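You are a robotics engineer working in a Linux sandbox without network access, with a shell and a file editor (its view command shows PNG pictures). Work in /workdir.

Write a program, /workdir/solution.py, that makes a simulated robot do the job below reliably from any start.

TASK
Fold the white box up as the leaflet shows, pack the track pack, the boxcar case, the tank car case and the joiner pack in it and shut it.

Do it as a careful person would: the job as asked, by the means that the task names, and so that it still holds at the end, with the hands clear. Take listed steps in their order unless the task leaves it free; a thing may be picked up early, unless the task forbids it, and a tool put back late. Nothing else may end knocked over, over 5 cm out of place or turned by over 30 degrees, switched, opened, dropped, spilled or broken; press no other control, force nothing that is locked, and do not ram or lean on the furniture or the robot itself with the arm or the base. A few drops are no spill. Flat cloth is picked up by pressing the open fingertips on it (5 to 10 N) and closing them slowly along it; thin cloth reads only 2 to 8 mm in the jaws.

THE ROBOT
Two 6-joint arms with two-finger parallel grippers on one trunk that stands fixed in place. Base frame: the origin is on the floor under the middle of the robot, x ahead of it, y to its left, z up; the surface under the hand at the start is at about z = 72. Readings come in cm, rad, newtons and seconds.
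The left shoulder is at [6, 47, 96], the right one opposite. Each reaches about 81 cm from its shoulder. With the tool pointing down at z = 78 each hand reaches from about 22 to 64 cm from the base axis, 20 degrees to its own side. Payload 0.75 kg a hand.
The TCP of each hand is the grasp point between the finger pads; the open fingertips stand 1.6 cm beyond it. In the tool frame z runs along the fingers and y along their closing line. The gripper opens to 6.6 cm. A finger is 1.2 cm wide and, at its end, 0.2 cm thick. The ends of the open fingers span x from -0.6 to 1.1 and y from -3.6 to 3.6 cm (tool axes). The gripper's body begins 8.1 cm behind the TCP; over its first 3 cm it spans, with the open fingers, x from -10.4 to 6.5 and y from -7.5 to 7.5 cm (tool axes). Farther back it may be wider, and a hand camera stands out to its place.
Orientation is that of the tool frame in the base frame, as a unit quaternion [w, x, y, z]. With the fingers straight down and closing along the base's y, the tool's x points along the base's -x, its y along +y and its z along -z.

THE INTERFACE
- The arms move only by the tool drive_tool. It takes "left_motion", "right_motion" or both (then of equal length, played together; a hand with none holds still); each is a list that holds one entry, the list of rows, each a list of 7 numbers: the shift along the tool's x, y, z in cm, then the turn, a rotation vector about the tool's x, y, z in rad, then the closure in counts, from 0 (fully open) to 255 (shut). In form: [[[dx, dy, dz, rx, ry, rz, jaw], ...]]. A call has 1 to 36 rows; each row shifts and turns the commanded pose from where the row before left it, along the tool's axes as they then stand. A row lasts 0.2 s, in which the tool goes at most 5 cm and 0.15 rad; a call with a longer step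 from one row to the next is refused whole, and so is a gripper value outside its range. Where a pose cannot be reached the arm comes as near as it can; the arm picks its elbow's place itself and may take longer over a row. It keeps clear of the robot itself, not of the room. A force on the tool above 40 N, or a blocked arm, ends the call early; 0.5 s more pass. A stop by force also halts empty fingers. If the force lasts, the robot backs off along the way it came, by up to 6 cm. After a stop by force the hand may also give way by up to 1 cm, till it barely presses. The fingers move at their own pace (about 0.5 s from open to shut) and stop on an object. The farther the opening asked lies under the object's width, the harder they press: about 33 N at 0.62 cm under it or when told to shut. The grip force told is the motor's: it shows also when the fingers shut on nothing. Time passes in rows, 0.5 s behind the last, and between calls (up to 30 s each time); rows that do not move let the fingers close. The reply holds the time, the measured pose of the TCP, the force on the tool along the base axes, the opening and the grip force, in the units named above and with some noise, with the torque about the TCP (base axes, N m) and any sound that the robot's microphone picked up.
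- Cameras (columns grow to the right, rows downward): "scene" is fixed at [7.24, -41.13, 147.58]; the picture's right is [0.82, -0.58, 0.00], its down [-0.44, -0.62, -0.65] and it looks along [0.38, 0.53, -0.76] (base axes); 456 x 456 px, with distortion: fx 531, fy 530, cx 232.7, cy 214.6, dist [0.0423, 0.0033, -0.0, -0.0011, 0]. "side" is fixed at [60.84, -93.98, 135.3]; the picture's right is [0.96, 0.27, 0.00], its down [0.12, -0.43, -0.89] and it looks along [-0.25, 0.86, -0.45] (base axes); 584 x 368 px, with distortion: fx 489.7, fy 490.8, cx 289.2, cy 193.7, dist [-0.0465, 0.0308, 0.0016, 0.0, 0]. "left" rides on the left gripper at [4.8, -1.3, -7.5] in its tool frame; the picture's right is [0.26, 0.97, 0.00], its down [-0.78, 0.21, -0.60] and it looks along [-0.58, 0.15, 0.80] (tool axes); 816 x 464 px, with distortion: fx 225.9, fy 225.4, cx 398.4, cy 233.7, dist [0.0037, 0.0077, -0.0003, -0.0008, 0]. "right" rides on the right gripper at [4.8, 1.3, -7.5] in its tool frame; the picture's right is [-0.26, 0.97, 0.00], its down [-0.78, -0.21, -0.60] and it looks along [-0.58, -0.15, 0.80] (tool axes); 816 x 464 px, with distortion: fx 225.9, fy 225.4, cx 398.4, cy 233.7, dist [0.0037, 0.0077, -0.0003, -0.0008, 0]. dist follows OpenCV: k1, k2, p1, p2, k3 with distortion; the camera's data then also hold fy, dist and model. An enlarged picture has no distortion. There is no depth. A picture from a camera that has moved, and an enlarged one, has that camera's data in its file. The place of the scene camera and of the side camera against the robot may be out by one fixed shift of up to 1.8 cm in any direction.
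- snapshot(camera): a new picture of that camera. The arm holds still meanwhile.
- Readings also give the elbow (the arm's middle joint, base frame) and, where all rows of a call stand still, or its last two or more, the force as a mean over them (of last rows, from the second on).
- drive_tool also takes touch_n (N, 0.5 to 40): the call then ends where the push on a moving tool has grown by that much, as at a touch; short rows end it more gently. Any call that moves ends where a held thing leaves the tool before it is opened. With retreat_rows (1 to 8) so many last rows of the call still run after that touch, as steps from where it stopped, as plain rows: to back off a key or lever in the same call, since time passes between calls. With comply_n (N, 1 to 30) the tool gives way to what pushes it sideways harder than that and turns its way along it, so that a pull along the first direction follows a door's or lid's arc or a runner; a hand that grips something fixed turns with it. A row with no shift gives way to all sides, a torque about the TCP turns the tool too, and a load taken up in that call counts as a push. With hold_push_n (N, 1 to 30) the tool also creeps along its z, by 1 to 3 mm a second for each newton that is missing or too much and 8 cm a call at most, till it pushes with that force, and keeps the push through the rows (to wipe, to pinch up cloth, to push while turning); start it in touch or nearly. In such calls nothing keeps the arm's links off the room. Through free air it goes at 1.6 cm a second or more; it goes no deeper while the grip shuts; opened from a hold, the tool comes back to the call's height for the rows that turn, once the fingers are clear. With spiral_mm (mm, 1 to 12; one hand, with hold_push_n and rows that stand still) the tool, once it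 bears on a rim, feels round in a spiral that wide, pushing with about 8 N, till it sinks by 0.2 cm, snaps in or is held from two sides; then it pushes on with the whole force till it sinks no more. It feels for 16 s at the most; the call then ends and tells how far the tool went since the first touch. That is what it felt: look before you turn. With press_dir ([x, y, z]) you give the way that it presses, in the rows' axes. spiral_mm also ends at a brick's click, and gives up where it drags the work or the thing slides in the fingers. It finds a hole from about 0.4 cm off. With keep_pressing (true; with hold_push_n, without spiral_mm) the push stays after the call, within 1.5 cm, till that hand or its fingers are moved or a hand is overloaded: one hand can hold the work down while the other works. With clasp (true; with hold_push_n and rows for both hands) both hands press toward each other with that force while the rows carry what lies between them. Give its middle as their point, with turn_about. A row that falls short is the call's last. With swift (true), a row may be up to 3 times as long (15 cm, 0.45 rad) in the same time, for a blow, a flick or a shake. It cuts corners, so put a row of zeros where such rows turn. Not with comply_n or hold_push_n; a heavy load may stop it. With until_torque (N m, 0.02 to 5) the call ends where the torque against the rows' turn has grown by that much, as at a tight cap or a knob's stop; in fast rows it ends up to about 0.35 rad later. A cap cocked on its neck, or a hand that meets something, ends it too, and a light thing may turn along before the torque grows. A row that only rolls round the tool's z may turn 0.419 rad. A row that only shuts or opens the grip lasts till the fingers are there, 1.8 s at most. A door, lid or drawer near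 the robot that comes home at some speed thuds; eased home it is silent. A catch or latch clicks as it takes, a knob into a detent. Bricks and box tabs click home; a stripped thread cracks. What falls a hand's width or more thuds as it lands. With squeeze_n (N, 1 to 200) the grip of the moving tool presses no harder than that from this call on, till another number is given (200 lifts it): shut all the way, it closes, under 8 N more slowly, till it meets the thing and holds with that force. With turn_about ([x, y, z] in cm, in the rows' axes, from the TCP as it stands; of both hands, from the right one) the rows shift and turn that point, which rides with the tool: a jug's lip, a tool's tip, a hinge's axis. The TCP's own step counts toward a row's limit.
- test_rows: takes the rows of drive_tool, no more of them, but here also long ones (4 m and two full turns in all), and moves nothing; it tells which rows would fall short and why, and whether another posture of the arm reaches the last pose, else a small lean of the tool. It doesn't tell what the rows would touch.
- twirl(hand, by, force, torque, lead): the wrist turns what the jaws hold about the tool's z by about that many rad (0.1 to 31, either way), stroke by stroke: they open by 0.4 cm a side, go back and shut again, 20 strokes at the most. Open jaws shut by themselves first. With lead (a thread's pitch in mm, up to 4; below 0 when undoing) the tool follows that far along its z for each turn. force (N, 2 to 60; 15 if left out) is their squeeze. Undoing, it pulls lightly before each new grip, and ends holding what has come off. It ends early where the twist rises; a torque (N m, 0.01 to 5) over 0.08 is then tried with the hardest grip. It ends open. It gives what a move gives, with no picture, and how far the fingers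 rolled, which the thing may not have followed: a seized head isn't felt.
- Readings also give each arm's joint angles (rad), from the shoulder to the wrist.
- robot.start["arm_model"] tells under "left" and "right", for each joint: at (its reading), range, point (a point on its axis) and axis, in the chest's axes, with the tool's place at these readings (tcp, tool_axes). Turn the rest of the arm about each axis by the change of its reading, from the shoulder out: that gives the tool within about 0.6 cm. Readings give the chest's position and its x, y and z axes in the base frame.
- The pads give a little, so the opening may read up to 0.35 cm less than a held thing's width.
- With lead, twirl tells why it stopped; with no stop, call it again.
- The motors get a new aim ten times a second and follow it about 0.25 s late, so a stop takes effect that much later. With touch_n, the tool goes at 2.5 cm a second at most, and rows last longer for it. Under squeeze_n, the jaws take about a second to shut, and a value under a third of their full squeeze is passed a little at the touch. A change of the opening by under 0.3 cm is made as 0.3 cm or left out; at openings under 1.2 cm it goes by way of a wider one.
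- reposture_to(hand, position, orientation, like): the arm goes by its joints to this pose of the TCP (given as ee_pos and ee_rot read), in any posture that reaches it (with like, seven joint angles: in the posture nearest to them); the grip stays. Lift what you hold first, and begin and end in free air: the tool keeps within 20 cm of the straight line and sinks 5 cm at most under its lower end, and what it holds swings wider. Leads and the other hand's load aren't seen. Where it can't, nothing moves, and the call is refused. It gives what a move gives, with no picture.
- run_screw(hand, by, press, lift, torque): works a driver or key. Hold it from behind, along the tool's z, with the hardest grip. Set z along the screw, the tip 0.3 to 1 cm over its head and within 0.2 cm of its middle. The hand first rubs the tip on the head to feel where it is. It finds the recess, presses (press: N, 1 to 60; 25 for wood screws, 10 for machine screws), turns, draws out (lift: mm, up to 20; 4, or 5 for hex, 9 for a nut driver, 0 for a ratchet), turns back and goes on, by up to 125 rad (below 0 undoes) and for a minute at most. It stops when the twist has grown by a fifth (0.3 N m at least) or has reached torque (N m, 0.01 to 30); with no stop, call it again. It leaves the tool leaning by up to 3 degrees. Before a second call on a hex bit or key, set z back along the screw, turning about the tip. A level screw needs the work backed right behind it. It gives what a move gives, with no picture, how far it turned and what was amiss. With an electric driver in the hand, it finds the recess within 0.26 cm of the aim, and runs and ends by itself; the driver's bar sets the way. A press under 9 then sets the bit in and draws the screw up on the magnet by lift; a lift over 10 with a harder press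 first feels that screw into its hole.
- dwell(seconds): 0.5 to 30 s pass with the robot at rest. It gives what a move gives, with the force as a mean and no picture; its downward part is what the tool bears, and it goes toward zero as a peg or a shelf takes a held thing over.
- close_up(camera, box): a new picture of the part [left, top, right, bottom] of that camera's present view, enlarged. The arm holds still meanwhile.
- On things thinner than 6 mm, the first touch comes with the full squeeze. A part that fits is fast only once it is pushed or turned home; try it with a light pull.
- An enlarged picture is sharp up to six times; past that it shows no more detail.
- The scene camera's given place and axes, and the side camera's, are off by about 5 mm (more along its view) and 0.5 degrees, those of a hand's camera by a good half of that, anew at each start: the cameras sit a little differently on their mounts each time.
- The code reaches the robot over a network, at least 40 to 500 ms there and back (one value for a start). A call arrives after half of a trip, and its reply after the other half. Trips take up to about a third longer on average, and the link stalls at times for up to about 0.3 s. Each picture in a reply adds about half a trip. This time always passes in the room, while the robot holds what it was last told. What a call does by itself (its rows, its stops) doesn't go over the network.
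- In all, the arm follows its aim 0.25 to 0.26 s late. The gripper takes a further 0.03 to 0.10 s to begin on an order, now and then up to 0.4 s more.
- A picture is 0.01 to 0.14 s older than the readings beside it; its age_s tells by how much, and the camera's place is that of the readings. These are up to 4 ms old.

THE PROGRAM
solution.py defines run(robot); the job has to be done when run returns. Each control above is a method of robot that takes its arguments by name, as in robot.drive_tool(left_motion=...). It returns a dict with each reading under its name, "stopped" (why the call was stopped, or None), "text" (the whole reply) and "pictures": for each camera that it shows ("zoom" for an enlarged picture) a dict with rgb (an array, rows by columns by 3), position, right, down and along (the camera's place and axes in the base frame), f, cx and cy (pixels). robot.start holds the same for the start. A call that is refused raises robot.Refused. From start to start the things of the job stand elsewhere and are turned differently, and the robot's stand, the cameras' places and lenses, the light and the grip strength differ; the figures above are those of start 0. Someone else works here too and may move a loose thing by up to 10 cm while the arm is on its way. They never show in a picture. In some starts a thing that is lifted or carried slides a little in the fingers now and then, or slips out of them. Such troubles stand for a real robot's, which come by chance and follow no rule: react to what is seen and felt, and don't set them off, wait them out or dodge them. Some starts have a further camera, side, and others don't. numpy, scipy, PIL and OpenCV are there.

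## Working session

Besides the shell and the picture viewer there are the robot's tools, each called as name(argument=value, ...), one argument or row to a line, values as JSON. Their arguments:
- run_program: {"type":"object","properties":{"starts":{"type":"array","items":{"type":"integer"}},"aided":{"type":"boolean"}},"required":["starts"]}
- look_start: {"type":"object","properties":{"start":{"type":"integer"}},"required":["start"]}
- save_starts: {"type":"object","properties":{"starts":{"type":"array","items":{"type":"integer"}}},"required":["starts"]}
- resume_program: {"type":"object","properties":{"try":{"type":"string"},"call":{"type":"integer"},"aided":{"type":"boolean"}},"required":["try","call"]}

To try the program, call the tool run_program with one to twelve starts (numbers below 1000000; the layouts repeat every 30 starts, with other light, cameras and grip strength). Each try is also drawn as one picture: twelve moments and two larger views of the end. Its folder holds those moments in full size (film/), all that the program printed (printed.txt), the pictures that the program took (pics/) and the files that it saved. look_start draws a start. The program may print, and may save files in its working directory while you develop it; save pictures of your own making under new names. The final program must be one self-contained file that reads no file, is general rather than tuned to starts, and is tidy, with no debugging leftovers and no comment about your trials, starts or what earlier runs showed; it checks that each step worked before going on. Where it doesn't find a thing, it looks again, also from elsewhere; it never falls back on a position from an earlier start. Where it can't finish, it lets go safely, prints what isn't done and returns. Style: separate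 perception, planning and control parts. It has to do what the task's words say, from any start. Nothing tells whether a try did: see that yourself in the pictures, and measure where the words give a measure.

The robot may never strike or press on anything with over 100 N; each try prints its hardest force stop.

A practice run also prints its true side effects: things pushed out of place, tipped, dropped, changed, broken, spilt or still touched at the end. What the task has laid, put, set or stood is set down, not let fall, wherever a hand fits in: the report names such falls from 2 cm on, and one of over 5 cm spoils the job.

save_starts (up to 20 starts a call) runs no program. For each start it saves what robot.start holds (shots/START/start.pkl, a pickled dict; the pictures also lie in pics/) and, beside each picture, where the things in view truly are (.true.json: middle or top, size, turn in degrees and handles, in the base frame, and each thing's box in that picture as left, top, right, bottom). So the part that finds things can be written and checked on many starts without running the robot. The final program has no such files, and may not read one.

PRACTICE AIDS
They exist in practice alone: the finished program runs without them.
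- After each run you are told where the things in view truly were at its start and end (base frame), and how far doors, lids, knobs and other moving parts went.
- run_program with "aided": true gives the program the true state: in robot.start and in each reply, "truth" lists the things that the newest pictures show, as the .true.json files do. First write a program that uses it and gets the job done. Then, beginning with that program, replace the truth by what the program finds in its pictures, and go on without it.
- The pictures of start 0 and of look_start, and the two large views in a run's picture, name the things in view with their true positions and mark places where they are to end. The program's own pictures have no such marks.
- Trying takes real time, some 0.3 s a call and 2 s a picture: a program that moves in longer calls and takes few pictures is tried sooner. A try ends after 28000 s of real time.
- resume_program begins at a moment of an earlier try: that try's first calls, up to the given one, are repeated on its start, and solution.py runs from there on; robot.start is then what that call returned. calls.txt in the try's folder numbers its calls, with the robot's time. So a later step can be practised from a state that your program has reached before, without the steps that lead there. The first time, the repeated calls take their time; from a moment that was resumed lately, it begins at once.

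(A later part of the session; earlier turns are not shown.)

```bash
cd /workdir && cat dev/f/e_job.py | head -420
```

```text
# ======================================================================================================================
# The job
# ======================================================================================================================


class Bench:
    """Knows where everything is, and gets hands and box to where the steps need them."""

    def __init__(self, robot):
        self.rig = Rig(robot)
        self.left, self.right = self.arms = self.rig.arms
        self.ways = Repertoire(*self.arms)
        self.box = self.room = None
        self.views, self.doubts, self.samples, self.lookouts = [], (), {}, {}
        self.attempt = 0

    def other(self, arm):
        return self.right if arm is self.left else self.left

    def travel(self, arm, goal):
        if arm.adrift and arm.p[2] > 6:
            with contextlib.suppress(Trouble):
                arm.anchor()
        arm.travel(route(self.room, self.box, arm, goal, self.other(arm).hand()))

    def park(self, arm):
        goal = dict(p=np.array([29.0, 47.0 if arm is self.left else -36.0, 25.0]), R=DOWN, w=OPEN)
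        if np.linalg.norm(arm.p - goal['p']) > 3:
            self.travel(arm, goal)

    def looks(self, arm, goals):
        views = []
        for goal in goals:
            self.travel(arm, goal)
            views.append(arm.look())
        return views

    def first_looks(self):
        views, shift = [], np.array([-3.0, 4.0, 1.0]) * (0, 1, -1)[self.attempt % 3]
        for arm in self.arms:
            arm.anchor()
        for x, ys, spins in ((36, (30, -20), (0, 0)), (40, (25, -22), (-90, 90)), (40, (42, -5), (70, -70))):
            goals = {arm: dict(q=arm.solve(np.array([x, y, 24.0]) + shift, turn(Z, spin) @ DOWN), w=OPEN)
                     for arm, y, spin in zip(self.arms, ys, spins)}
            self.rig.play(goals, STILL, STILL, step=4, swing=0.13)
            views += [arm.look() for arm in self.arms]
        self.samples = dict(zip(self.arms, views))
        return views

    def survey(self):
        """Finds the flat blank, and calibrates both arms on it. Then maps what stands around it."""
        eyes = [arm.eye for arm in self.arms]
        for eye in eyes:
            eye.learn(0 * eye.values)
        views = self.first_looks()
        box, matches = find_blank(views)
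        matches = [edges for edges in matches if edges.convincing()]
        if len(matches) < 2:
            raise Trouble('the flat box is not to be seen')
        self.box = calibrate(box, matches, eyes, (8, 3, 1, 1))
        self.map_room(views)
        for arm in self.arms:
            self.park(self.other(arm))
            for goal in self.lookouts[arm].varied(self.box, self.samples[arm], 8):
                views += self.looks(arm, [goal])
                matches += [edges for edges in [align(self.box, views[-1])] if edges.convincing()]
                self.box = calibrate(self.box, matches, eyes, (3, 1))
        for reach in (3, 2):
            matches = [Edges(self.box, view).match(reach) for view in views]
            self.box = calibrate(self.box, matches, eyes, (0.7,))
        if any(sum(edges.convincing() for edges in matches if edges.view.eye is eye) < 7 for eye in eyes):
            raise Trouble('the views of the flat box do not agree')
        self.map_room(views)
        self.views = views[-2:]

    def map_room(self, views):
        for arm in self.arms:
            balance(arm.eye, self.box, views)
            arm.p, arm.R = arm.kin.forward(arm.q)
        self.room = Room(*find_table(views, self.box), find_leaflet(views, self.box))
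        self.room.slabs['board'] = BOARD.find(views, 0.0)
        for name in PACKS:
            self.spot(name, views)
        self.lookouts = {arm: Lookouts(arm, self.room) for arm in self.arms}

    def spot(self, name, views, near=None):
        """Notes where the views show the board or a pack, if they show it clearly."""
        rests = self.room.slabs['board'], Slab((18.2, 16.9, FLOOR), place=self.box.place)
        slab = find_pack(name, views, rests, near) if name in PACKS else BOARD.find(views, 0.0)
        if slab.clearness > 0.3:
            self.room.slabs[name] = slab
        return slab.clearness > 0.3

    def seek(self, names, views=()):
        """Finds things in the views, or else looks where they were last seen, then further and further around."""
        slabs, middle = self.room.slabs, (self.box.place + 42 * X) / 2
        for looked, spread in enumerate((3, 12, 24, 24, 0)):
            if not (names := [name for name in names if not (views and self.spot(name, views))]):
                return
            if not spread:
                raise Trouble(f'the {names[0]} is not to be seen')
            places = [slabs[name].place if name in slabs and looked < 2 else middle for name in names]
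            cells = around(2 * Z, (spread, spread, 0), (spread / 2, spread / 2, 1))
            points = np.concatenate([cells + place * [1, 1, 0] for place in places])
            arm = self.left if (points[:, 1].mean() > 8) != (looked == 3) else self.right
            self.park(self.other(arm))
            goals = self.lookouts[arm].over(points, self.box, self.samples[arm], self.other(arm).hand(), 2 + looked)
            views = self.looks(arm, goals)

    def expect(self, angles, *doubts):
        """Notes the angles that a move should leave, and the creases (dicts of name to range) to look at after it."""
        self.box, self.doubts = self.box.but(angles), doubts

    def observe(self, arm):
        """Looks at the box till its place and the creases in doubt are known."""
        names, views, spots = [name for ranges in self.doubts for name in ranges], [], []
        for looked in range(3):
            goals = self.lookouts[arm].telling(self.box, names, self.samples[arm], self.other(arm).hand(), spots)
            views, spots = views + self.looks(arm, goals), spots + [goal['p'] for goal in goals]
            for wide in False, True:
                box = track(self.box, views, self.doubts, wide)
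                evidence = Evidence(box, views)
                lenient = looked == 2 and self.attempt >= 2
                known = not any(map(evidence.denies, names)) if lenient else all(map(evidence.confirms, names))
                if known and evidence.share() > 0.6 - 0.05 * looked:
                    self.box, self.views, self.doubts = box, views, ()
                    return
        raise Trouble('the box does not look as expected')

    def approach(self, arm, goal):
        """Goes to a pose above the work, and makes sure that the box is still where it was seen."""
        self.travel(arm, goal)
        seen = self.box
        if likeness(seen, arm.look()) > 0.37:
            return
        self.observe(arm)
        if np.abs((self.box.place - seen.place) * [1, 1, 0.3]).max() > 0.6:
            raise Trouble('the box is no longer where it was')
        self.travel(arm, goal)

    def arrange(self, *needs, wishes=(), near=None):
        """Moves the box, if need be, to where each list of ways has an easy one. Gives the best of the first list."""
        for moves in range(4):
            choosy = self.attempt >= 2 and not moves
            if near is None and not choosy and self.room.standing(needs, self.box) > FAIR / (1 + 2 * moves):
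                break
            place = self.room.site(self.box, needs, self.ways.movers(self.box), wishes, near, 0.1 if choosy else 0.4)
            if np.allclose(place, self.box.place):
                break
            self.shift(place)
            near = None
        return self.room.choose(needs[0], self.box)

    def shift(self, place):
        start, ends = self.box, np.array([self.box.place, place])
        way = max(self.ways.movers(start), key=lambda way: self.room.fitness(way, start, ends).min())
        path = [start.moved(ends[0] + (ends[1] - ends[0]) * t) for t in steps(0, 1, 0.25)]
        gap = min(self.room.slabs['board'].outside(border(box)).min() for box in [start, *path])
        self.park(self.other(way.arm))
        if isinstance(way, Drag):
            self.drag(way, path)
        else:
            self.pinch(way)
            self.box = path[-1]
            way.arm.go(*[way.pose(box, 3.4) for box in path], STILL, STILL, step=1.5, swing=0.06)
            way.arm.settle()
            way.arm.let_go(4.5)
        self.observe(way.arm)
        if gap < 1:
            self.seek(['board'], self.views if gap > 0.2 else ())
            self.seek(self.room.unpacked())

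    def abut(self, way):
        """Brings the fingertips up to the board's edge."""
        self.travel(way.arm, way.pose(-1, 6))
        way.arm.go(way.pose(-1, 0.8), STILL)
        way.arm.settle()
        way.arm.go(way.pose(-0.8), way.pose(-0.2), STILL, step=0.5)
        way.arm.settle()

    def drag(self, way, path):
        """Drags the flat blank. If the board lies on it, the other hand stops the board from coming along."""
        arm, other, board = way.arm, self.other(way.arm), self.room.slabs['board']
        covered = border(self.box)[board.outside(border(self.box)) < 0.2]
        self.approach(arm, way.pose(self.box, 6))
        if len(covered):
            stop = self.room.push(self.ways.pushes(other, board, 0), self.box.origin - path[-1].origin, covered.mean(0))
            self.abut(stop)
        arm.land(way.pose(self.box), 18 if len(covered) else 12)
        self.box = path[-1]
        arm.go(*map(way.pose, path), STILL, step=1.2)
        arm.settle(1)
        arm.go(dict(p=arm.pose()[0], F=0 * Z), dict(p=arm.pose()[0] + 2 * Z))
        if len(covered):
            other.go(stop.pose(-1), stop.pose(-1, 6))
            self.park(other)

    def pinch(self, way):
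        arm = way.arm
        self.approach(arm, dict(backed(way.pose(self.box), 4.2), w=3.0))
        arm.settle()
        arm.go(way.pose(self.box), step=1)
        arm.go(dict(w=0), STILL, squeeze_n=200)

    def withdraw(self):
        """Opens the jaws a little and draws both hands back from whatever they are at."""
        for arm in self.arms:
            for distance in (7, 4, 2):
                with contextlib.suppress(Trouble):
                    if arm.p[2] < 20:
                        arm.let_go(distance, min(OPEN, max(arm.width, 1) + 1))
                    break

    def look_afresh(self):
        """After trouble: hands off, and nothing is taken for granted about the box's place and its loose flaps."""
        self.withdraw()
        if self.views:
            self.doubts = [ranges if len(ranges) > 1 else {name: FLAPS[name] for name in ranges}
                           for ranges in self.doubts]
            self.park(self.right)
            self.observe(self.left)


class Creasing(Bench):
    """Bends up the flaps whose creases lie on the table."""

    GAP = 0.55

    @staticmethod
    def springback(angle):
        """Where a crease comes to rest after it was bent this far."""
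        return max(0.0, 0.58 * (angle - 12))

    @staticmethod
    def stance(way):
        """How far the outer fingertip stands beyond the flat flap's edge, and the tool's roll."""
        p, R = way.arm.pose()
        return way.out @ (p - way.crease) + way.arm.width / 2 - way.length, np.degrees(np.arcsin(R[:, 2] @ way.out))

    def catch(self, way, lean=-1.3):
        """Stands the open jaws astride a flat flap and closes them on its edge; gives the roll that they end at."""
        arm, p = way.arm, way.crease + way.out * (way.length + self.GAP - OPEN / 2)
        arm.go(dict(p=p + 0.8 * Z, R=way.tool(-3), w=OPEN), STILL, STILL)
        arm.settle()
        for landing in range(3):
            arm.go(dict(p=p, F=-12 * Z), step=0.5)
            gap = self.stance(way)[0]
            if abs(gap - self.GAP) < 0.25 or landing == 2:
                break
            p = p + way.out * (self.GAP - gap)
            arm.go(dict(F=0 * Z), dict(p=p + 0.5 * Z), STILL)
        arm.go(dict(R=way.tool(lean)), STILL)
        arm.bear(22, 28)
        roll, error = lean, lean - self.stance(way)[1]
        if abs(error) > 0.25:
            roll += 1.3 * error
            arm.go(dict(R=way.tool(roll)), STILL)
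        sweep = [dict(R=way.tool(roll + 0.3 * k), p=p - way.out * gap / 2 * min(1, k / 4)) for k in range(1, 7)]
        arm.go(*[goal for move in [dict(w=way.length - 0.4), *sweep] for goal in (move, STILL)], squeeze_n=6)
        return roll + 1.8

    def lift_edge(self, way):
        """Raises a flat flap by the friction on its edge, to leave it a little bent. Tells if the edge held."""
        arm, roll = way.arm, self.catch(way)
        w = arm.width
        inside, held = w / 2 - way.out @ (arm.p - way.crease), w > way.length + 0.05
        for top, squeeze in (2.5, 6), (5, 9), (8, 11), (13, 12), (20, 12):
            if held:
                arm.go(*[way.pose(inside, t, w) for t in steps(roll, top, 1.5)], squeeze_n=squeeze)
                arm.bear(14, 31)
                roll, held = top, arm.width > way.length - 0.2
        w = max(arm.width, way.length)
        arm.go(dict(F=0.7 * arm.F), *[way.pose(inside, t, w) for t in steps(roll, min(roll, 7), 5)],
               *way.release(inside, min(roll, 6), w + 0.5))
        return roll > 13

    def rock(self, way, rest, limit, hold):
        """Rolls the hand over its inner fingertip, which bends a flap on; from half way up, shuts it to `limit`."""
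        arm, length = way.arm, way.length
        inside, start = min(OPEN - 0.45 - length * cosd(rest), length - 0.45), min(2.0, rest - 5)
        height = length * sind(rest - start) - inside * sind(start)

        def lead(roll):
            """The flap's angle against the line between the fingertips."""
            sine = min(1, (height + inside * sind(roll)) / length, sind(rest + (90 - rest) * roll / 46))
            return np.degrees(np.arcsin(sine))

        def span(roll):
            return inside * cosd(roll) + length * cosd(lead(roll))

        def gripping(roll):
            return dict(way.pose(inside, roll, span(roll)), w=span(roll) - np.interp(lead(roll), [45, 65], [0.9, 0.1]))

        tilt = max([10] + [roll for roll in range(10, 47) if roll + lead(roll) <= limit])
        top = tilt + lead(tilt)
        arm.go(dict(way.pose(inside, start, OPEN, 0.6), w=OPEN), STILL, STILL, step=2)
        arm.settle(tolerance=0.12)
        arm.go(dict(way.pose(inside, start, OPEN), F=-14 * Z), step=0.5)
        arm.bear(18, 26)
        arm.go(dict(gripping(start), w=span(start)), gripping(start), STILL, STILL, squeeze_n=9)
        arm.go(*map(gripping, steps(start, tilt, 3.5)))
        if hold and rest > 45:
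            narrowest = inside * (cosd(tilt) - sind(tilt) * np.tan(np.radians(limit - 90 - tilt)))
            folds = [dict(way.pose(inside, tilt, w), w=w) for w in steps(span(tilt), max(0.3, narrowest), 0.35)]
            arm.bear(10, 28)
            arm.go(*folds, STILL, STILL, squeeze_n=200)
            self.rig.wait(hold)
            arm.go(*folds[::-2])
            top = limit
        back = [roll for roll in steps(tilt, start, 5) if roll + lead(roll) > self.springback(top) + 12] or [tilt]
        arm.go(dict(F=0.5 * arm.F), *map(gripping, back), *way.release(inside, back[-1], span(back[-1]) + 0.7))
        return self.springback(top)

    def unhand(self, way):
        """After a stop, frees the jaws from a flap without pulling at it."""
        arm, roll = way.arm, self.stance(way)[1]
        inner = arm.pose()[0] - turn(way.axis, roll) @ way.out * arm.width / 2
        inside, z = way.out @ (way.crease - inner), max(inner[2], 0) + 0.25
        opening = [dict(way.pose(inside, roll, w, z), w=w) for w in steps(arm.width, OPEN, 0.5)]
        arm.go(dict(way.pose(inside, roll, arm.width, z), F=0 * Z), *opening, way.pose(inside, 2, OPEN, z),
               way.pose(inside, 2, OPEN, z + 2))

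    def raise_flap(self, name, least, limit, hold=0, then=()):
        """Bends a flap again and again, till it stays up at `least` or more. The flaps in `then` come next."""
        for _ in range(14):
            rest = self.box[name]
            if rest >= least:
                return
            way = self.arrange(self.ways.straddles(name), wishes=[self.ways.straddles(later) for later in then])
            self.park(self.other(way.arm))
            self.approach(way.arm, dict(way.aim(self.box).pose(1, 0, OPEN, 7), w=OPEN))
            way.aim(self.box)
            self.expect({}, {name: FLAPS[name]})
            try:
                if rest < 4.5:
                    expected = 6 * any(self.lift_edge(way) for _ in range(2))
                else:
                    expected = self.rock(way, rest, limit + (least + 5 - rest) * (rest > 78), hold)
            except Trouble:
                self.unhand(way)
                raise
            ears = [{ear: (-45, 12)} for ear in PANELS if PANELS[ear][0] == name and expected > 70]
            self.expect({name: expected}, {name: (max(-3, rest - 15), expected + 24)}, *ears)
            self.observe(way.arm)
        raise Trouble(f'the {name} does not stay up')


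class Folding(Creasing):
    """Folds the ears in and the front wall over them."""

    def twist(self, way, top):
        """Swings an ear to `top` and keeps it there a while, with the box pinned to the table."""
        arm, pin, rest = way.arm, way.pin, self.box[way.name]
        self.approach(arm, dict(way.pose(self.box, rest, 7.5), w=3.0))
        box = self.box
        arm.settle()
        arm.go(way.pose(box, rest), step=1)
        self.travel(pin.arm, lifted(pin.pose(box), 1.5))
        pin.arm.settle()
        pin.arm.go(dict(pin.pose(box), F=-10 * Z), step=0.7)
        self.expect({way.name: 90}, {way.name: FLAPS[way.name]})
        arm.go(dict(w=0), STILL, squeeze_n=200)
        arm.go(*[way.pose(box, angle) for angle in steps(rest, top, 7.5)], STILL, STILL, swing=0.14)
        self.rig.wait(4)
        arm.go(*[way.pose(box, angle) for angle in steps(top, 92, 7.5)], dict(w=2.5), STILL, way.pose(box, 92, 7.5),
               swing=0.14)
        pin.arm.go(dict(F=0 * Z), lifted(pin.pose(box), 5))
        self.park(pin.arm)

    def fold_ears(self):
        ears = [self.ways.twists(side, end) for side in (1, -1) for end in (-1, 1)]
        for k, ways in enumerate(ears):
            tries = 0
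            while not 85 - self.attempt < (rest := self.box[ways[0].name]) < 99 + self.attempt:
                if (tries := tries + 1) > 3:
                    raise Trouble(f'the {ways[0].name} does not stay in')
                self.park(self.right)
                way = self.arrange(ways, wishes=ears[k + 1:k + 3])
                self.twist(way, 80 if rest > 95 else 154 + 4 * tries)
                self.observe(way.arm)

    def latch(self, way, box):
        """Squeezes the doubled wall and drags its inner half down, till both tabs have clicked into their slots."""
        arm = way.arm
        arm.settle(3)
        for w, z in (1.8, 1.6), (1.3, 1.3), (0.95, 1.0), (0.6, 0.7):
            arm.go(way.jaws(box, w, z), STILL, STILL, step=0.3)
        arm.go(dict(w=0), STILL, STILL)
        for squeeze in 12, 20, 200, 12, 20, 200:
            arm.go(dict(w=1.0), STILL, way.jaws(box, 1.0, 2.0), STILL, STILL, step=0.5)
            arm.go(dict(w=0), STILL, STILL, squeeze_n=squeeze)
            arm.go(dict(p=arm.p - Z, F=-15 * Z), STILL, STILL, dict(F=0 * Z), step=0.3)
            if self.rig.clicks >= 2:
                return

    def latched(self):
        """Whether the front wall stands, and its tabs were heard or it has been pressed home time and again."""
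        return self.box['front wall'] > 80 and (self.rig.clicks >= 2 or self.attempt >= 3)

    def fold_front(self):
        if self.latched():
            return
        shut = {'front wall': 90, 'wall top': 90, 'inner wall': 90}
        end = self.room.site(self.box.but(shut), [self.ways.curls(False)], self.ways.movers(self.box))
        pinch = self.room.choose(self.ways.curls(False), self.box.moved(end)).pinch
        self.arrange(self.ways.curls(True, [pinch]), near=end)
        way = self.room.choose(self.ways.curls(False, [pinch]), self.box.moved(end))
        self.park(self.right)
        self.pinch(pinch)
        start = self.box
        self.left.go(pinch.pose(start, roll=way.TILT), STILL, STILL, step=1, swing=0.05)
        self.left.settle()
        self.travel(self.right, way.pose(start, way.UNDER[0]))
        self.right.settle()
        self.right.go(way.pose(start, way.UNDER[1]), STILL, STILL, step=0.7)
        self.right.settle()
        path = [(start.moved(start.place + (end - start.place) * key[0]), key) for key in way.RISE + way.OVER]
        self.box = start.moved(end)
        self.expect(shut, {'front wall': (0, 105)}, {'wall top': (0, 105), 'inner wall': (0, 105)})
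        self.rig.play(*[{self.left: pinch.pose(box), self.right: way.pose(box, key)} for box, key in path],
```

```bash
cd /workdir && sed -n 421,741p dev/f/e_job.py
```

```text
                      STILL, STILL, step=0.7, swing=0.06)
        self.latch(way, self.box)
        if self.rig.clicks >= 2:
            self.expect({}, {'front wall': (30, 105)})
        self.right.let_go(9)
        self.left.let_go(5)
        self.park(self.right)
        self.observe(self.left)
        if not self.latched():
            raise Trouble('the front wall did not latch')


class Packing(Bench):
    """Raises the back wall, and lays the packs side by side into the open box."""

    def __init__(self, robot):
        super().__init__(robot)
        self.tries, self.spots = collections.Counter(), {name: spot[:2] for name, spot in PLAN.items()}
        self.home = None

    def displacement(self):
        """How far the board is from where it was at first, counting a turn by the way that its ends go."""
        *shift, spin = self.room.slabs['board'].place - self.home
        return np.hypot(*shift) + 0.15 * abs((spin + 90) % 180 - 90)

    def make_room(self):
        """Pushes the board a little away, if the right hand could hardly reach over it to shut the lid."""
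        board, arm = self.room.slabs['board'], self.left
        self.home = board.place if self.home is None else self.home
        distance = 3.7 - self.displacement()
        if self.attempt > 2 or distance < 1.5 or self.room.ample(self.ways.loading(), self.box.but(UPRIGHT)):
            return
        way = self.room.push(self.ways.pushes(arm, board, distance), -Y, board.place * [1, 1, 0] - 2 * X)
        self.park(self.right)
        self.abut(way)
        arm.go(dict(F=-4 * Z), way.pose(distance), STILL, STILL, step=0.5)
        arm.go(dict(way.pose(distance - 2), F=0 * Z), way.pose(distance - 2, 6))
        self.observe(arm)
        self.seek(['board'])
        self.seek(PACKS)
        if self.displacement() < 2:
            raise Trouble('the board did not give way')

    def berth(self, *needs, near=None):
        """Moves the empty box, if need be, to where it can be packed and shut, and these needs are met too."""
        wishes = [list(filter(Stow.fits, self.grasps(name))) for name in PACKS if name in self.room.slabs]
        return self.arrange(*needs, *self.ways.loading(), wishes=wishes, near=near)

    def is_raised(self):
        """Whether the lid stands steeply enough not to weigh the empty box over."""
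        return self.box['back wall'] + self.box['lid'] > 41 - 2 * self.attempt

    def raise_back(self):
        """Bends the back wall up, and the lid a little. The wall stays half open for the packing."""
        if self.is_raised():
            return
        scoops, (left, right) = self.ways.scoops(), self.arms
        way = self.arrange(scoops) if self.attempt else self.berth(scoops, near=self.box.place)
        self.park(left)
        self.approach(right, dict(way.clamp(self.box, z=7.5), w=2.5))
        box = self.box
        right.settle()
        right.go(way.clamp(box), step=1)
        right.settle()
        right.go(dict(w=0), STILL, squeeze_n=200)
        self.travel(left, way.behind(box))
        left.settle()
        right.go(way.clamp(box, way.PITCH), STILL, STILL, swing=0.05)
        left.go(dict(p=box.at(0, 26.5, 4.5)), step=1.5)
        self.expect({'back wall': 37, 'lid': 8}, {'back wall': (0, 70), 'lid': (-5, 35)})
        self.rig.play(*[{left: way.push(box, wall, 0), right: way.clamp(box, way.PITCH * share)}
                        for wall, share in ((20, 1), (30, 1), (40, 0.5), (50, 0))], step=1.5)
        rise = [way.push(box, min(90, angle), max(0, angle - 90)) for angle in steps(50, 115, 5)]
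        left.go(*rise, step=1.5)
        self.rig.wait(10)
        left.go(*rise[::-1], *[way.push(box, wall, 0) for wall in steps(55, 20, 5)], way.behind(box), step=1.5)
        right.let_go(6)
        self.park(right)
        self.observe(left)
        if not self.is_raised():
            raise Trouble('the back wall does not stay up')

    def grasps(self, name):
        """Of the ways to stow a pack that can take it from where it lies, the easiest one for each grasp."""
        ways, room = self.ways.stows(name, self.room.slabs[name], self.spots[name]), self.room.holding(self.box)
        for way in ways:
            way.limit = room.access(way)[0]
            if way.pack.base == FLOOR:
                way.limit = min(way.limit, 3 * room.finger_room(way, self.box))
        ways.sort(key=lambda way: way.limit)
        return list({(way.arm, way.spin, way.lean, way.flip): way for way in ways if way.limit > 0.05}.values())

    def puts(self, name):
        """The ways in which a pack is easy to set down in the box, wherever it lies."""
        ways = self.ways.puts(name, self.room.slabs[name], self.spots[name])
        for way in ways:
            way.limit = self.room.fitness(way, self.box)
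        return [way for way in ways if way.limit > 0]

    def sight(self, way):
        """Takes a pack's place from the hand that is about to take it."""
        before = way.pack.place
        if not self.spot(way.name, [way.arm.look()], before):
            raise Trouble(f'the {way.name} is no longer where it was')
        way.pack = self.room.slabs[way.name]
        if np.abs((way.pack.place - before) * [1, 1, 0.15]).max() > 1.5:
            raise Trouble(f'the {way.name} has moved')

    def pick_up(self, way):
        arm = way.arm
        self.park(self.other(arm))
        self.travel(arm, way.take(6))
        self.sight(way)
        arm.go(way.take(2.7), STILL, step=1.2)
        arm.settle()
        self.sight(way)
        arm.go(way.take(2.4), way.take(0.3), STILL, step=1.2)
        arm.settle()
        arm.go(way.take(), dict(w=0), STILL, STILL, squeeze_n=22)

    @staticmethod
    def holds(way):
        return np.abs(way.arm.width + 0.15 - way.pack.size).min() < 0.5

    def bring(self, way, put):
        """Carries the pack in the jaws up, across and down to a little above where it is to go."""
        arm, goal = way.arm, dict(lifted(put, way.CARRY), w=0)

        def go(*goals):
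            if not self.holds(way):
                raise Trouble(f'the {way.name} is not in the jaws')
            arm.go(*goals, STILL, step=2.5)

        go(dict(p=np.r_[arm.p[:2], way.CARRY + 1]))
        go(*route(self.room, self.box, arm, goal, self.other(arm).hand(), way.load()))
        go(dict(p=put['p'] + 7 * Z))
        arm.settle()

    @staticmethod
    def set_down(arm, put):
        arm.go(dict(p=put['p'] + 0.6 * Z), STILL, step=1.2)
        arm.settle()
        arm.go(dict(p=put['p'] - 0.1 * Z), STILL, step=0.4)
        arm.go(*[dict(w=arm.width + play) for play in (0, 0.35, 0.7)], STILL)
        arm.go(dict(p=put['p'] - 3 * put['R'][:, 2]), dict(p=put['p'] - 3 * put['R'][:, 2] + 6 * Z), STILL, step=2)

    def carry(self, way, end):
        """Takes a pack and sets it down to lie as `end`. After any trouble on the way, it is put back."""
        arm, put = way.arm, way.put(self.box) if end.base == FLOOR else way.level().take(0, end)
        self.pick_up(way)
        try:
            arm.go(dict(p=arm.p + 1.5 * Z), STILL)
            self.bring(way, put)
            self.set_down(arm, put)
        except Trouble:
            if arm.w == 0 and self.holds(way):
                self.bring(way, way.take())
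                self.set_down(arm, way.take())
            raise
        self.room.slabs[way.name] = end

    def stow(self, way):
        self.carry(way, way.laid(self.box))
        view = way.arm.look()
        self.observe(way.arm)
        self.views.append(view)

    def options(self, name):
        """The ways to get on with a pack, straight into the box or first to a better place: kind, rating and deed."""
        grasps = self.grasps(name)
        ratings = {way: self.room.fitness(way, self.box) * (1 - way.winding(self.box) / 15)
                   for way in grasps if way.fits()}
        if ratings:
            way = max(ratings, key=ratings.get)
            yield 'stow', ratings[way], functools.partial(self.stow, way)
        if grasps and self.room.slabs[name].base != FLOOR and (puts := self.puts(name)):
            rating, *move = self.room.holding(self.box).relaying(grasps, puts)
            yield 'relay', 0.55 * rating, functools.partial(self.carry, *move)

    def advance(self, names):
        """Takes the first good option for these packs, or else the best. Tells if there was any."""
        options = []
        for name, (kind, rating, deed) in ((name, option) for name in names for option in self.options(name)):
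            options.append((rating * 0.75 ** self.tries[name, kind], (name, kind), deed))
            if options[-1][0] > 0.65:
                break
        rating, key, deed = max(options, key=lambda option: option[0], default=(0, None, None))
        if rating > 0:
            self.tries[key] += 1
            deed()
        return rating > 0

    def correct(self):
        """Lays a pack anew that is in the way of the lid or of the packs still to come. Tells if there was one."""
        packed = self.room.packed()
        cramped = layout(packed, self.box)[1] < 0.5
        for name in sorted(packed, key=lambda name: -stray(name, packed[name], self.box)):
            amiss = leeway(*footprint(packed[name], self.box)) < -0.1
            if (amiss or cramped and stray(name, packed[name], self.box) > 0.8) and self.tries[name, 'stow'] < 4:
                self.spots = layout({other: pack for other, pack in packed.items() if other != name}, self.box)[0]
                if self.advance([name]):
                    return True
        return False

    def fill(self):
        """Stows pack after pack, till all of them are seen to lie in the box."""
        if not self.room.packed():
            self.berth()
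        for _ in range(20):
            self.seek(list(self.room.packed()), self.views)
            self.seek(self.room.unpacked())
            if self.correct():
                continue
            self.spots, gap = layout(self.room.packed(), self.box)
            if not self.spots:
                return
            if gap < 0:
                raise Trouble('there is no room left in the box')
            if not self.advance(list(self.spots)):
                raise Trouble('no hand can reach the packs')
        raise Trouble('the packs do not get into place')


class Shutting(Bench):
    """Shuts the lid, with its wings and its tuck flap inside."""

    def lower_lid(self, way, box):
        left = self.left
        self.travel(left, way.behind(box))
        walls = [min(20, box['back wall'] - 12), *steps(20, 90, 5)]
        left.go(*[way.push(box, wall, 0) for wall in walls], STILL, step=1.5)
        left.go(*[way.push(box, 90, lid) for lid in steps(0, 48, 4)], STILL, step=1.5)
        left.go(*[way.push(box, 90, lid) for lid in steps(48, 74, 4)], STILL, step=1)
        left.go(way.astride(box, -8, 0), STILL, step=0.8)
        left.go(way.astride(box, -8, 6.55), STILL, step=0.4)
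        left.go(way.astride(box, -20, 6.55), way.astride(box, -30, 6.55), swing=0.05)
        left.go(way.hinge(box), STILL, STILL, step=0.4)
        left.settle()

    def tuck_in(self, way, box):
        left, right = self.arms
        touch = way.vee(box, 23, box['lid flap'])
        right.go(way.stop(box, -13, 5.5), way.stop(box, -14, 12.5), backed(touch, 4), backed(touch, 2), STILL, STILL)
        right.settle()
        right.go(touch, STILL, step=0.5)
        for gape, tuck in (23, 72), (23, 90), (22, 110), (16, 110), (11.5, 106):
            right.go(way.vee(box, gape, tuck), STILL, STILL, step=0.3)
            right.settle()
        right.go(way.press(box, 20, 4.6), way.press(box, 15, 6.5), STILL, step=0.5, swing=0.06)
        right.go(way.press(box, 15, 6.5, 2.2), dict(F=-5 * Z), STILL, STILL, step=0.4)
        self.rig.wait(10)
        left.go(dict(p=left.p - 5 * left.R[:, 2]), step=0.7)
        right.go(dict(F=0 * Z), dict(p=right.p + 3 * Z), step=0.4)

    def is_shut(self):
        return self.box['back wall'] + self.box['lid'] > 174

    def shut(self):
        if self.is_shut():
            return
        way = self.arrange(self.ways.shuts())
        self.park(self.left)
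        self.approach(self.right, way.stop(self.box, -12.5, 7.5))
        box = self.box
        self.right.go(way.stop(box, -10.5, 4.5), STILL)
        self.right.settle()
        self.right.go(way.stop(box), step=0.7)
        self.right.settle()
        self.expect({'back wall': 60, 'lid': 40}, {'back wall': (30, 90), 'lid': (5, 100)})
        self.lower_lid(way, box)
        self.tuck_in(way, box)
        self.expect({'back wall': 88, 'lid': 93}, *self.doubts)
        self.park(self.right)
        self.observe(self.left)
        if not self.is_shut():
            raise Trouble('the lid does not stay shut')


class Job(Folding, Packing, Shutting):
    def agenda(self):
        flap = functools.partial(functools.partial, self.raise_flap)
        return {'find the box': self.survey,
                'make room': self.make_room,
                'raise the right side wall': flap('right side', 83, 152, 10, ['left side']),
                'raise the left side wall': flap('left side', 83, 152, 10),
                'fold the ears in': self.fold_ears,
                'latch the front wall': self.fold_front,
                'fold the right wing': flap('right lid wing', 92, 165, 8, ['left lid wing', 'lid flap']),
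                'fold the left wing': flap('left lid wing', 92, 165, 8, ['lid flap']),
                'fold the tuck flap': flap('lid flap', 42, 104),
                'raise the back wall': self.raise_back,
                'pack the box': self.fill,
                'shut the lid': self.shut}

    def achieve(self, name, step):
        """Tries a step till it has worked, with a fresh look after any trouble. Tells if it has."""
        for attempt in range(9):
            self.attempt = attempt
            try:
                if attempt:
                    self.look_afresh()
                step()
                return True
            except (Trouble, ValueError) as trouble:
                print(f'Trying to {name}: {trouble}')
        return False

    def work(self):
        """Does the steps in their order and clears the hands. Gives the names of the steps that are left undone."""
        agenda = self.agenda()
        undone = list(itertools.dropwhile(lambda name: self.achieve(name, agenda[name]), agenda))
        self.withdraw()
        for arm in self.arms if self.views else ():
            with contextlib.suppress(Trouble):
                self.park(arm)
        return undone


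def run(robot):
    undone = Job(robot).work()
    print('Not done: ' + ', '.join(undone) if undone else 'The box is folded, packed and shut.')
```

```bash
cd /workdir && sed -n 1,380p dev/f/c_planning.py
```

```text
# ======================================================================================================================
# Planning
# ======================================================================================================================

JAW = np.array([(0.9, 0.2, 0), (-0.2, 0.2, 0), (1.7, 1.2, -3.5), (-1.4, 1.2, -3.5), (2.5, 2.3, -7), (-2.5, 2.3, -7)])
BODY = np.r_[grid([-2.4, 2.4], [-7.2, 7.2], [-10.5]), grid([-10.4, 6.5], [-2, 2], [-9.7]), [(-12, 0, -14), (6.5, 0, -13)],
             grid([-3.3, 3.3], [-3.3, 3.3], [-15, -22])]
PLACES = grid(np.arange(28, 57, 1.5), np.arange(-8, 42, 2.0), np.arange(-40, 46, 5.0))
EASY, FAIR = 2.5, 0.9
# The creases of the box as it stands open.
UPRIGHT = {**dict.fromkeys(PANELS, 90), 'back wall': 37, 'lid': 8, 'lid flap': 50}
# Where the packs are meant to lie in the box: u, v and turn.
PLAN = {'track pack': (-5.0, 0.0, 90), 'boxcar case': (-0.15, -2.35, 90), 'tank car case': (4.9, -2.35, 90),
        'joiner pack': (2.4, 4.5, 0)}


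def hand_points(w):
    jaw = JAW + [0, w / 2, 0]
    return np.r_[jaw, jaw * [1, -1, 1], BODY]


def leaning(box, lean, side=0.0):
    """Closing along v, with the fingers pointing toward +v by `lean` and toward +u by `side`."""
    return box.R @ turn(Y, -side) @ turn(X, lean) @ DOWN


def lifted(goal, height):
    return {**goal, 'p': goal['p'] + height * Z}


def backed(goal, distance):
    return {**goal, 'p': goal['p'] - distance * goal['R'][:, 2]}


def apart(hands, other):
    """Roughly how far each of a stack of hands (as points) is from another hand."""
    return np.linalg.norm(hands[..., None, :] - other, axis=-1).min((1, 2)) - 4


def crowding(goals, other):
    """By how much a hand at any of these goals comes too near to the other hand at its goal."""
    hands = np.array([goal['p'] + hand_points(goal.get('w', 0)) @ goal['R'].T for goal in [other, *goals]])
    return max(0, 0.3 - apart(hands[1:], hands[0]).min())


class Way:
    """One way for the hands to do a step. `poses` lists, arm by arm, the poses that decide whether it can be done."""

    cost, limit = 0.0, EASY

    def __init__(self, **choices):
        vars(self).update(choices)

    @classmethod
    def all(cls, **choices):
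        return [cls(**dict(zip(choices, values))) for values in itertools.product(*choices.values())]


class Drag(Way):
    """The open fingertips press on the flat blank to drag it."""

    def pose(self, box, z=0.1):
        return dict(p=box.at(0, 5, z), R=box.R @ turn(Z, self.spin) @ DOWN, w=OPEN)

    def poses(self, box):
        return [(self.arm, [self.pose(box, 6), self.pose(box)])]


class Push(Way):
    """The open fingertips stand at an edge of the board, just above the table, to push the board or to stop it."""

    @property
    def cost(self):
        return abs(self.tilt - 10) / 100

    @property
    def inward(self):
        return turn(Z, self.board.place[2] + self.edge) @ X

    def pose(self, depth=0.0, z=0.0):
        (far, wide), sideways = np.roll(self.board.size[:2], self.edge // 90) / 2, cross(Z, self.inward)
        point = self.board.place * [1, 1, 0] + (depth - far) * self.inward + self.along * (wide - 4) * sideways
        R = tool(self.flip * sideways, turn(sideways, -self.tilt) @ -Z)
        tip = JAW[:2] @ R.T
        return dict(p=point - (tip @ self.inward).max() * self.inward + (z + 0.2 - tip[:, 2].min()) * Z, R=R, w=OPEN)

    def reaches(self):
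        return [self.pose(-1, 6), self.pose(-1), self.pose(self.distance)]


class Pinch(Way):
    """The jaws hold a standing side wall (`side` is 1 for the right one); `roll` lifts that side of the box."""

    @property
    def cost(self):
        return abs(self.lean) / 60 + 0.2 * (self.arm.name == 'right')

    def pose(self, box, z=3.3, roll=0.0):
        raised = turn(box.R[:, 1], -self.side * roll)
        return dict(p=box.at(-9.1 * self.side, self.v) + raised @ box.R @ [18.2 * self.side, 0, z],
                    R=raised @ box.R @ turn(X, self.lean) @ tool(self.flip * X))

    def poses(self, box):
        return [(self.arm, [dict(self.pose(box, z), w=3.0) for z in (7.5, 3.3)])]


class Straddle(Way):
    """One fingertip holds the card down inside a crease that lies on the table; the other one bends the flap up."""

    @property
    def cost(self):
        return abs(self.along) / 20 + 0.8 * (self.arm.name == 'right')

    def aim(self, box):
        _, pivot, out, outline = PANELS[self.name]
        self.length = ((np.array(outline) - pivot) @ out).max()
        self.out = box.R @ [*out, 0]
        self.axis = cross(self.out, Z)
        self.crease = box.at(*pivot) + self.along * self.axis
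        return self

    def tool(self, roll):
        return turn(self.axis, roll) @ tool(self.flip * self.out)

    def pose(self, inside, roll, span, z=0.0):
        """The inner fingertip stands `inside` the crease, the outer one `span` from it along the ray at `roll`."""
        ray = turn(self.axis, roll) @ self.out
        return dict(p=self.crease - inside * self.out + z * Z + ray * span / 2, R=self.tool(roll))

    def release(self, inside, roll, span):
        """The jaws open to `span`, then all the way as the hand stands up and stops pressing."""
        return [dict(self.pose(inside, roll, span), w=span), dict(self.pose(inside, 1, OPEN), w=OPEN),
                dict(self.pose(inside, 1, OPEN, 0.6), F=0 * Z)]

    def poses(self, box):
        self.aim(box)
        keys = ((0.7, -3, OPEN, 7), (0.7, -3, OPEN, 0), (1.2, 16, 6, 0), (2.5, 26, 4.5, 0), (3.3, 36, 3, 0), (1.2, 46, 5.8, 0),
                (3.3, 46, 1, 0))
        return [(self.arm, [dict(self.pose(*key), w=key[2]) for key in keys])]


class Pin(Way):
    """The shut fingertips hold the flat front flap down, away from the ears on `side`."""

    @property
    def cost(self):
        return self.tilt / 100

    def pose(self, box):
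        R = box.R @ turn(Z, self.toward) @ turn(Y, -self.tilt) @ DOWN
        return dict(p=box.at(-7.2 * self.side, -17.8, 0.2), R=R, w=0.0)

    def poses(self, box):
        return [(self.arm, [lifted(self.pose(box), 6), self.pose(box)])]


class Twist(Way):
    """The jaws hold an ear from above and swing it round its crease, while the other hand pins the box."""

    def cost(self):
        return self.pin.cost + crowding([self.pose(Box(), angle) for angle in range(-30, 161, 10)], self.pin.pose(Box()))

    @property
    def name(self):
        return f"{'right' if self.side > 0 else 'left'} {'back' if self.end > 0 else 'front'} ear"

    def pose(self, box, angle, z=3.3):
        way = box.R @ [-self.side * sind(angle), self.end * cosd(angle), 0]
        return dict(p=box.at(9.1 * self.side, 8.22 * self.end, z) + 4.3 * way, R=tool(self.flip * cross(Z, way)))

    def poses(self, box):
        swing = [dict(self.pose(box, *key), w=2.5) for key in ((-33, 7.5), (-33,), (30,), (95,), (164,))]
        return [(self.arm, swing), *self.pin.poses(box)]


class Curl(Way):
    """The left hand holds the box by its right wall; the right one curls the front flap over and squeezes it home.

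    Each key: the share of the way from the box's first place to its second, u and v (from the crease) and z of the
    inner fingertip, the tool's lean and side tilt, and the opening.
    """

    UNDER = (0, 5.5, -12.5, 2.0, 45, 0, 0), (0, 5.5, -9.9, 2.0, 45, 0, 0)
    RISE = (0, 5, -9, 3, 45, 0, 0), (0.15, 4, -7.5, 4.3, 45, 0, 0), (0.4, 3, -5.5, 6.2, 45, 0, 1.5), (0.7, 1.5, -3, 7.8, 45, 0, 3)
    OVER = ((1, 0, -0.3, 8.6, 45, 0, 4.6), (1, 0, 1.4, 8.3, 45, 0, 4.6), (1, 0, 2.8, 7.3, 45, 0, 4.6),
            (1, 0, 3.5, 5.4, 40, 0.23, 4.7), (1, 0, 3.3, 3.8, 25, 0.55, 3.75), (1, 0, 2.9, 2.4, 10, 0.9, 3.05),
            (1, 0, 2.4, 1.8, 0, 1, 2.5))
    TILT = 16

    def cost(self):
        near = crowding([self.pose(Box(), key) for key in self.RISE + self.OVER], self.pinch.pose(Box()))
        return abs(self.tilt - 22) / 15 + self.pinch.cost + near

    def pose(self, box, key):
        _, u, v, z, lean, side, w = key
        R = leaning(box, lean, side * self.tilt)
        return dict(p=box.at(u, v - 8.45, z) - R[:, 1] * w / 2, R=R, w=w)

    def jaws(self, box, w, z):
        return self.pose(box, (1, 0, w - 0.08, z, 0, 1, w))

    def poses(self, box):
        if self.first:
            held = [dict(self.pinch.pose(box, 7.5), w=3.0)] + [dict(self.pinch.pose(box, roll=r), w=0.0) for r in (0, self.TILT)]
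            return [(self.pinch.arm, held), (self.arm, [self.pose(box, key) for key in self.UNDER])]
        keys = [self.pose(box, key) for key in self.OVER[::2]] + [self.jaws(box, 2.5, 0.9)]
        return [(self.pinch.arm, [dict(self.pinch.pose(box, z), w=3.0) for z in (3.3, 7.5)]), (self.arm, keys)]


class Lid(Way):
    """A way in which the left hand's shut fingertips push the lid from behind."""

    @staticmethod
    def push(box, wall, lid, clear=0.0):
        lean = np.interp(wall + lid, [30, 90, 180], [-62, -50, -25])
        return dict(p=box.but({'back wall': wall, 'lid': lid}).on('lid', 0, 27, -0.2 - clear), R=leaning(box, lean), w=0.0)

    def behind(self, box):
        """Where these fingertips come down, beyond the lid's end."""
        return dict(self.push(box, 0, 0), p=box.at(*self.BEHIND))


class Scoop(Lid):
    """The right hand pitches the box by its front wall, so that the left one gets under the lid."""

    BEHIND, PITCH = (0, 37, 4.5), 16

    @property
    def cost(self):
        return abs(self.tilt - 25) / 15

    def clamp(self, box, pitch=0.0, z=2.8):
        pitched = turn(box.R[:, 0], pitch)
        return dict(p=box.at(0, -8.5) + pitched @ box.R @ [0, 0.3, z], R=pitched @ leaning(box, 0, self.tilt))

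    def poses(self, box):
        pushes = [self.behind(box)] + [self.push(box, *key) for key in ((20, 0), (55, 0), (90, 0), (90, 25))]
        clamps = [dict(self.clamp(box, *key), w=2.5) for key in ((0, 7.5), (0, 2.8), (self.PITCH, 2.8))]
        return [(self.left, pushes), (self.right, clamps)]


class Shut(Lid):
    """The left hand lowers the lid and straddles its hinge; the right one bends the tuck flap in and presses.

    `gape` is the lid's angle above the level.
    """

    BEHIND = 0, 32, 6

    @property
    def cost(self):
        return self.tilt / 40

    def stop(self, box, v=-8.7, z=3.6):
        return dict(p=box.at(0, v, z), R=leaning(box, 50), w=0.0)

    @staticmethod
    def hinge(box, gape=26):
        shape = box.but({'back wall': 87, 'lid': 93 - gape})
        front, rear = shape.on('lid', 0, 19, -HALF_CARD), shape.on('back wall', 0, 12.05, -HALF_CARD)
        _, v, z = (front - rear) @ box.R
        return dict(p=(front + rear) / 2, R=leaning(box, -np.degrees(np.arctan2(z, -v))), w=np.hypot(v, z))

    def astride(self, box, lean, w):
        """With the front fingertip where `hinge` has it."""
        goal, R = self.hinge(box), leaning(box, lean)
        return dict(p=goal['p'] - goal['R'][:, 1] * goal['w'] / 2 + R[:, 1] * w / 2, R=R, w=w)

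    def vee(self, box, gape, tuck, wall=86.3):
        shape = box.but({'back wall': wall, 'lid': 180 - wall - gape, 'lid flap': tuck})
        top, front = shape.on('lid', 0, 27, -HALF_CARD), shape.on('lid flap', 0, 32.8, -HALF_CARD)
        _, v, z = (top - front) @ box.R
        R = box.R @ turn(X, np.degrees(np.arctan2(z, v))) @ turn(Y, -self.tilt) @ DOWN
        return dict(p=(top + front) / 2, R=R, w=np.hypot(v, z))

    def press(self, box, lean, w, sink=0.0):
        """With the upper fingertip where the last `vee` has it."""
        goal, R = self.vee(box, 11.5, 106), box.R @ turn(X, lean) @ turn(Y, -self.tilt) @ DOWN
        return dict(p=goal['p'] + goal['R'][:, 1] * goal['w'] / 2 - R[:, 1] * w / 2 - sink * Z, R=R, w=w)

    def poses(self, box):
        pushes = [self.behind(box)] + [self.push(box, *key) for key in ((20, 0), (90, 0), (90, 40), (90, 74))]
        pushes += [self.astride(box, -8, 0.0), self.astride(box, -8, OPEN), self.hinge(box)]
        touch = self.vee(box, 23, min(47, box['lid flap'] or 47))
        tucks = [self.stop(box), self.stop(box, -14, 12.5), backed(touch, 4), touch, self.vee(box, 11.5, 106)]
        return [(self.left, pushes), (self.right, tucks + [self.press(box, 15, 6.5, 2.3)])]


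class Stow(Way):
    """A pack is taken from above, to be set down at a spot (u, v) in the box, turned by `spin`.

    The fingers lean along the pack by `lean`. For more reach, they are tilted across it by `roll`.
    """

    DEPTH, CARRY = 0.8, 11.0

    @property
    def width(self):
        return self.pack.size[1 if self.spin else 0]

    @property
    def cost(self):
        scrapes = self.lean * self.flip > 30 or self.width * sind(abs(self.roll)) > 1.5
        return abs(self.lean) / 100 + abs(self.roll) / 12 + 0.4 * (self.arm.name == 'left') + 9 * scrapes

    def fits(self):
        """Whether the pack comes to lie as planned, and the fingers clear the front and the back of the box."""
        swept = abs(self.spot[1] - np.sign(self.lean) * (4.5 * sind(abs(self.lean)) + 2) / cosd(self.lean))
        return self.spin == PLAN[self.name][2] and abs(self.lean) <= 30 and swept <= 7.6

    def level(self):
        return Stow(**{**vars(self), 'roll': 0})

    def take(self, z=0.0, pack=None):
        (x, y, yaw), base = (pack or self.pack).place, (pack or self.pack).base
        R = turn(Z, yaw - self.spin + self.half) @ turn(Y, self.roll) @ turn(X, self.lean) @ tool(self.flip * X)
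        play = 1.0 if base == FLOOR else 2.2
        return dict(p=np.array([x, y, base + self.DEPTH + z]), R=R, w=min(OPEN, self.width + play))

    def put(self, box):
        return dict(p=box.at(*self.spot, FLOOR + self.DEPTH), R=box.R @ turn(X, self.lean) @ tool(self.flip * X))

    def laid(self, box):
        return self.pack.at(box.at(*self.spot) + (box['yaw'] + self.spin) * Z, FLOOR)

    def load(self):
        """Points around the held pack, in the tool's frame."""
        goal = self.level().take()
        return (self.pack.outline()[::4] * [1, 1, 0] + (self.pack.base - 1.5) * Z - goal['p']) @ goal['R']

    def winding(self, box):
        """How far the wrist has to roll between taking the pack and setting it down."""
        take, put = (self.arm.kin.inverse(goal['p'], goal['R']) for goal in (self.take(), self.put(box)))
        return np.nan_to_num(abs(take[5] - put[5]))

    def reaches(self):
        return [self.take(z) for z in (0, 3, 6, self.CARRY)]

    def poses(self, box):
        return [(self.arm, [dict(lifted(self.put(box), z), w=self.width + 0.6) for z in (self.CARRY, 5, 0)])]


def footprint(pack, box):
    """The middle and the half size of the upright rectangle round a pack, in the box's frame."""
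    points = box.local(pack.outline())[:, :2]
    return (points.max(0) + points.min(0)) / 2, np.ptp(points, axis=0) / 2


def leeway(middle, half):
    """How far such a rectangle keeps from where the wings, the tuck flap and the back ears need room."""
    return (np.array([8.2, 7.7]) - half - np.abs(middle - [0, 0.3])).min(-1)


def planned(name):
    """The rectangle that a pack is meant to take up."""
    *middle, spin = PLAN[name]
    return np.array(middle), PACKS[name].size[[1, 0] if spin else [0, 1]] / 2


def stray(name, pack, box):
    """How far a pack's rectangle differs from the planned one."""
    return np.abs(np.subtract(footprint(pack, box), planned(name))).sum()


def layout(packed, box):
    """Spots for the packs that are not in the box yet, near to the planned ones, and the least gap that they leave."""
    names = [name for name in PACKS if name not in packed]
    middles, halves = np.array([planned(name) for name in names]).reshape(-1, 2, 2).swapaxes(0, 1)
    spots, chance = middles, np.random.default_rng(0)
    for spread in 5, 3, 1.5, 0.8, 0.4, 0.2, 0.1:
        tries = np.r_[[spots], spots + spread * chance.normal(size=(20000, *spots.shape))]
        others, gaps = [footprint(pack, box) for pack in packed.values()], [np.full(len(tries), EASY)]
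        for middle, half in zip(np.swapaxes(tries, 0, 1), halves):
            gaps += [leeway(middle, half), *((np.abs(middle - m) - half - h).max(-1) for m, h in others)]
            others.append((middle, half))
        strain = np.maximum(1.1 - np.array(gaps), 0)
        best = np.argmin((strain ** 2).sum(0) + 0.02 * np.linalg.norm(tries - middles, axis=2).sum(1))
        spots = tries[best]
```

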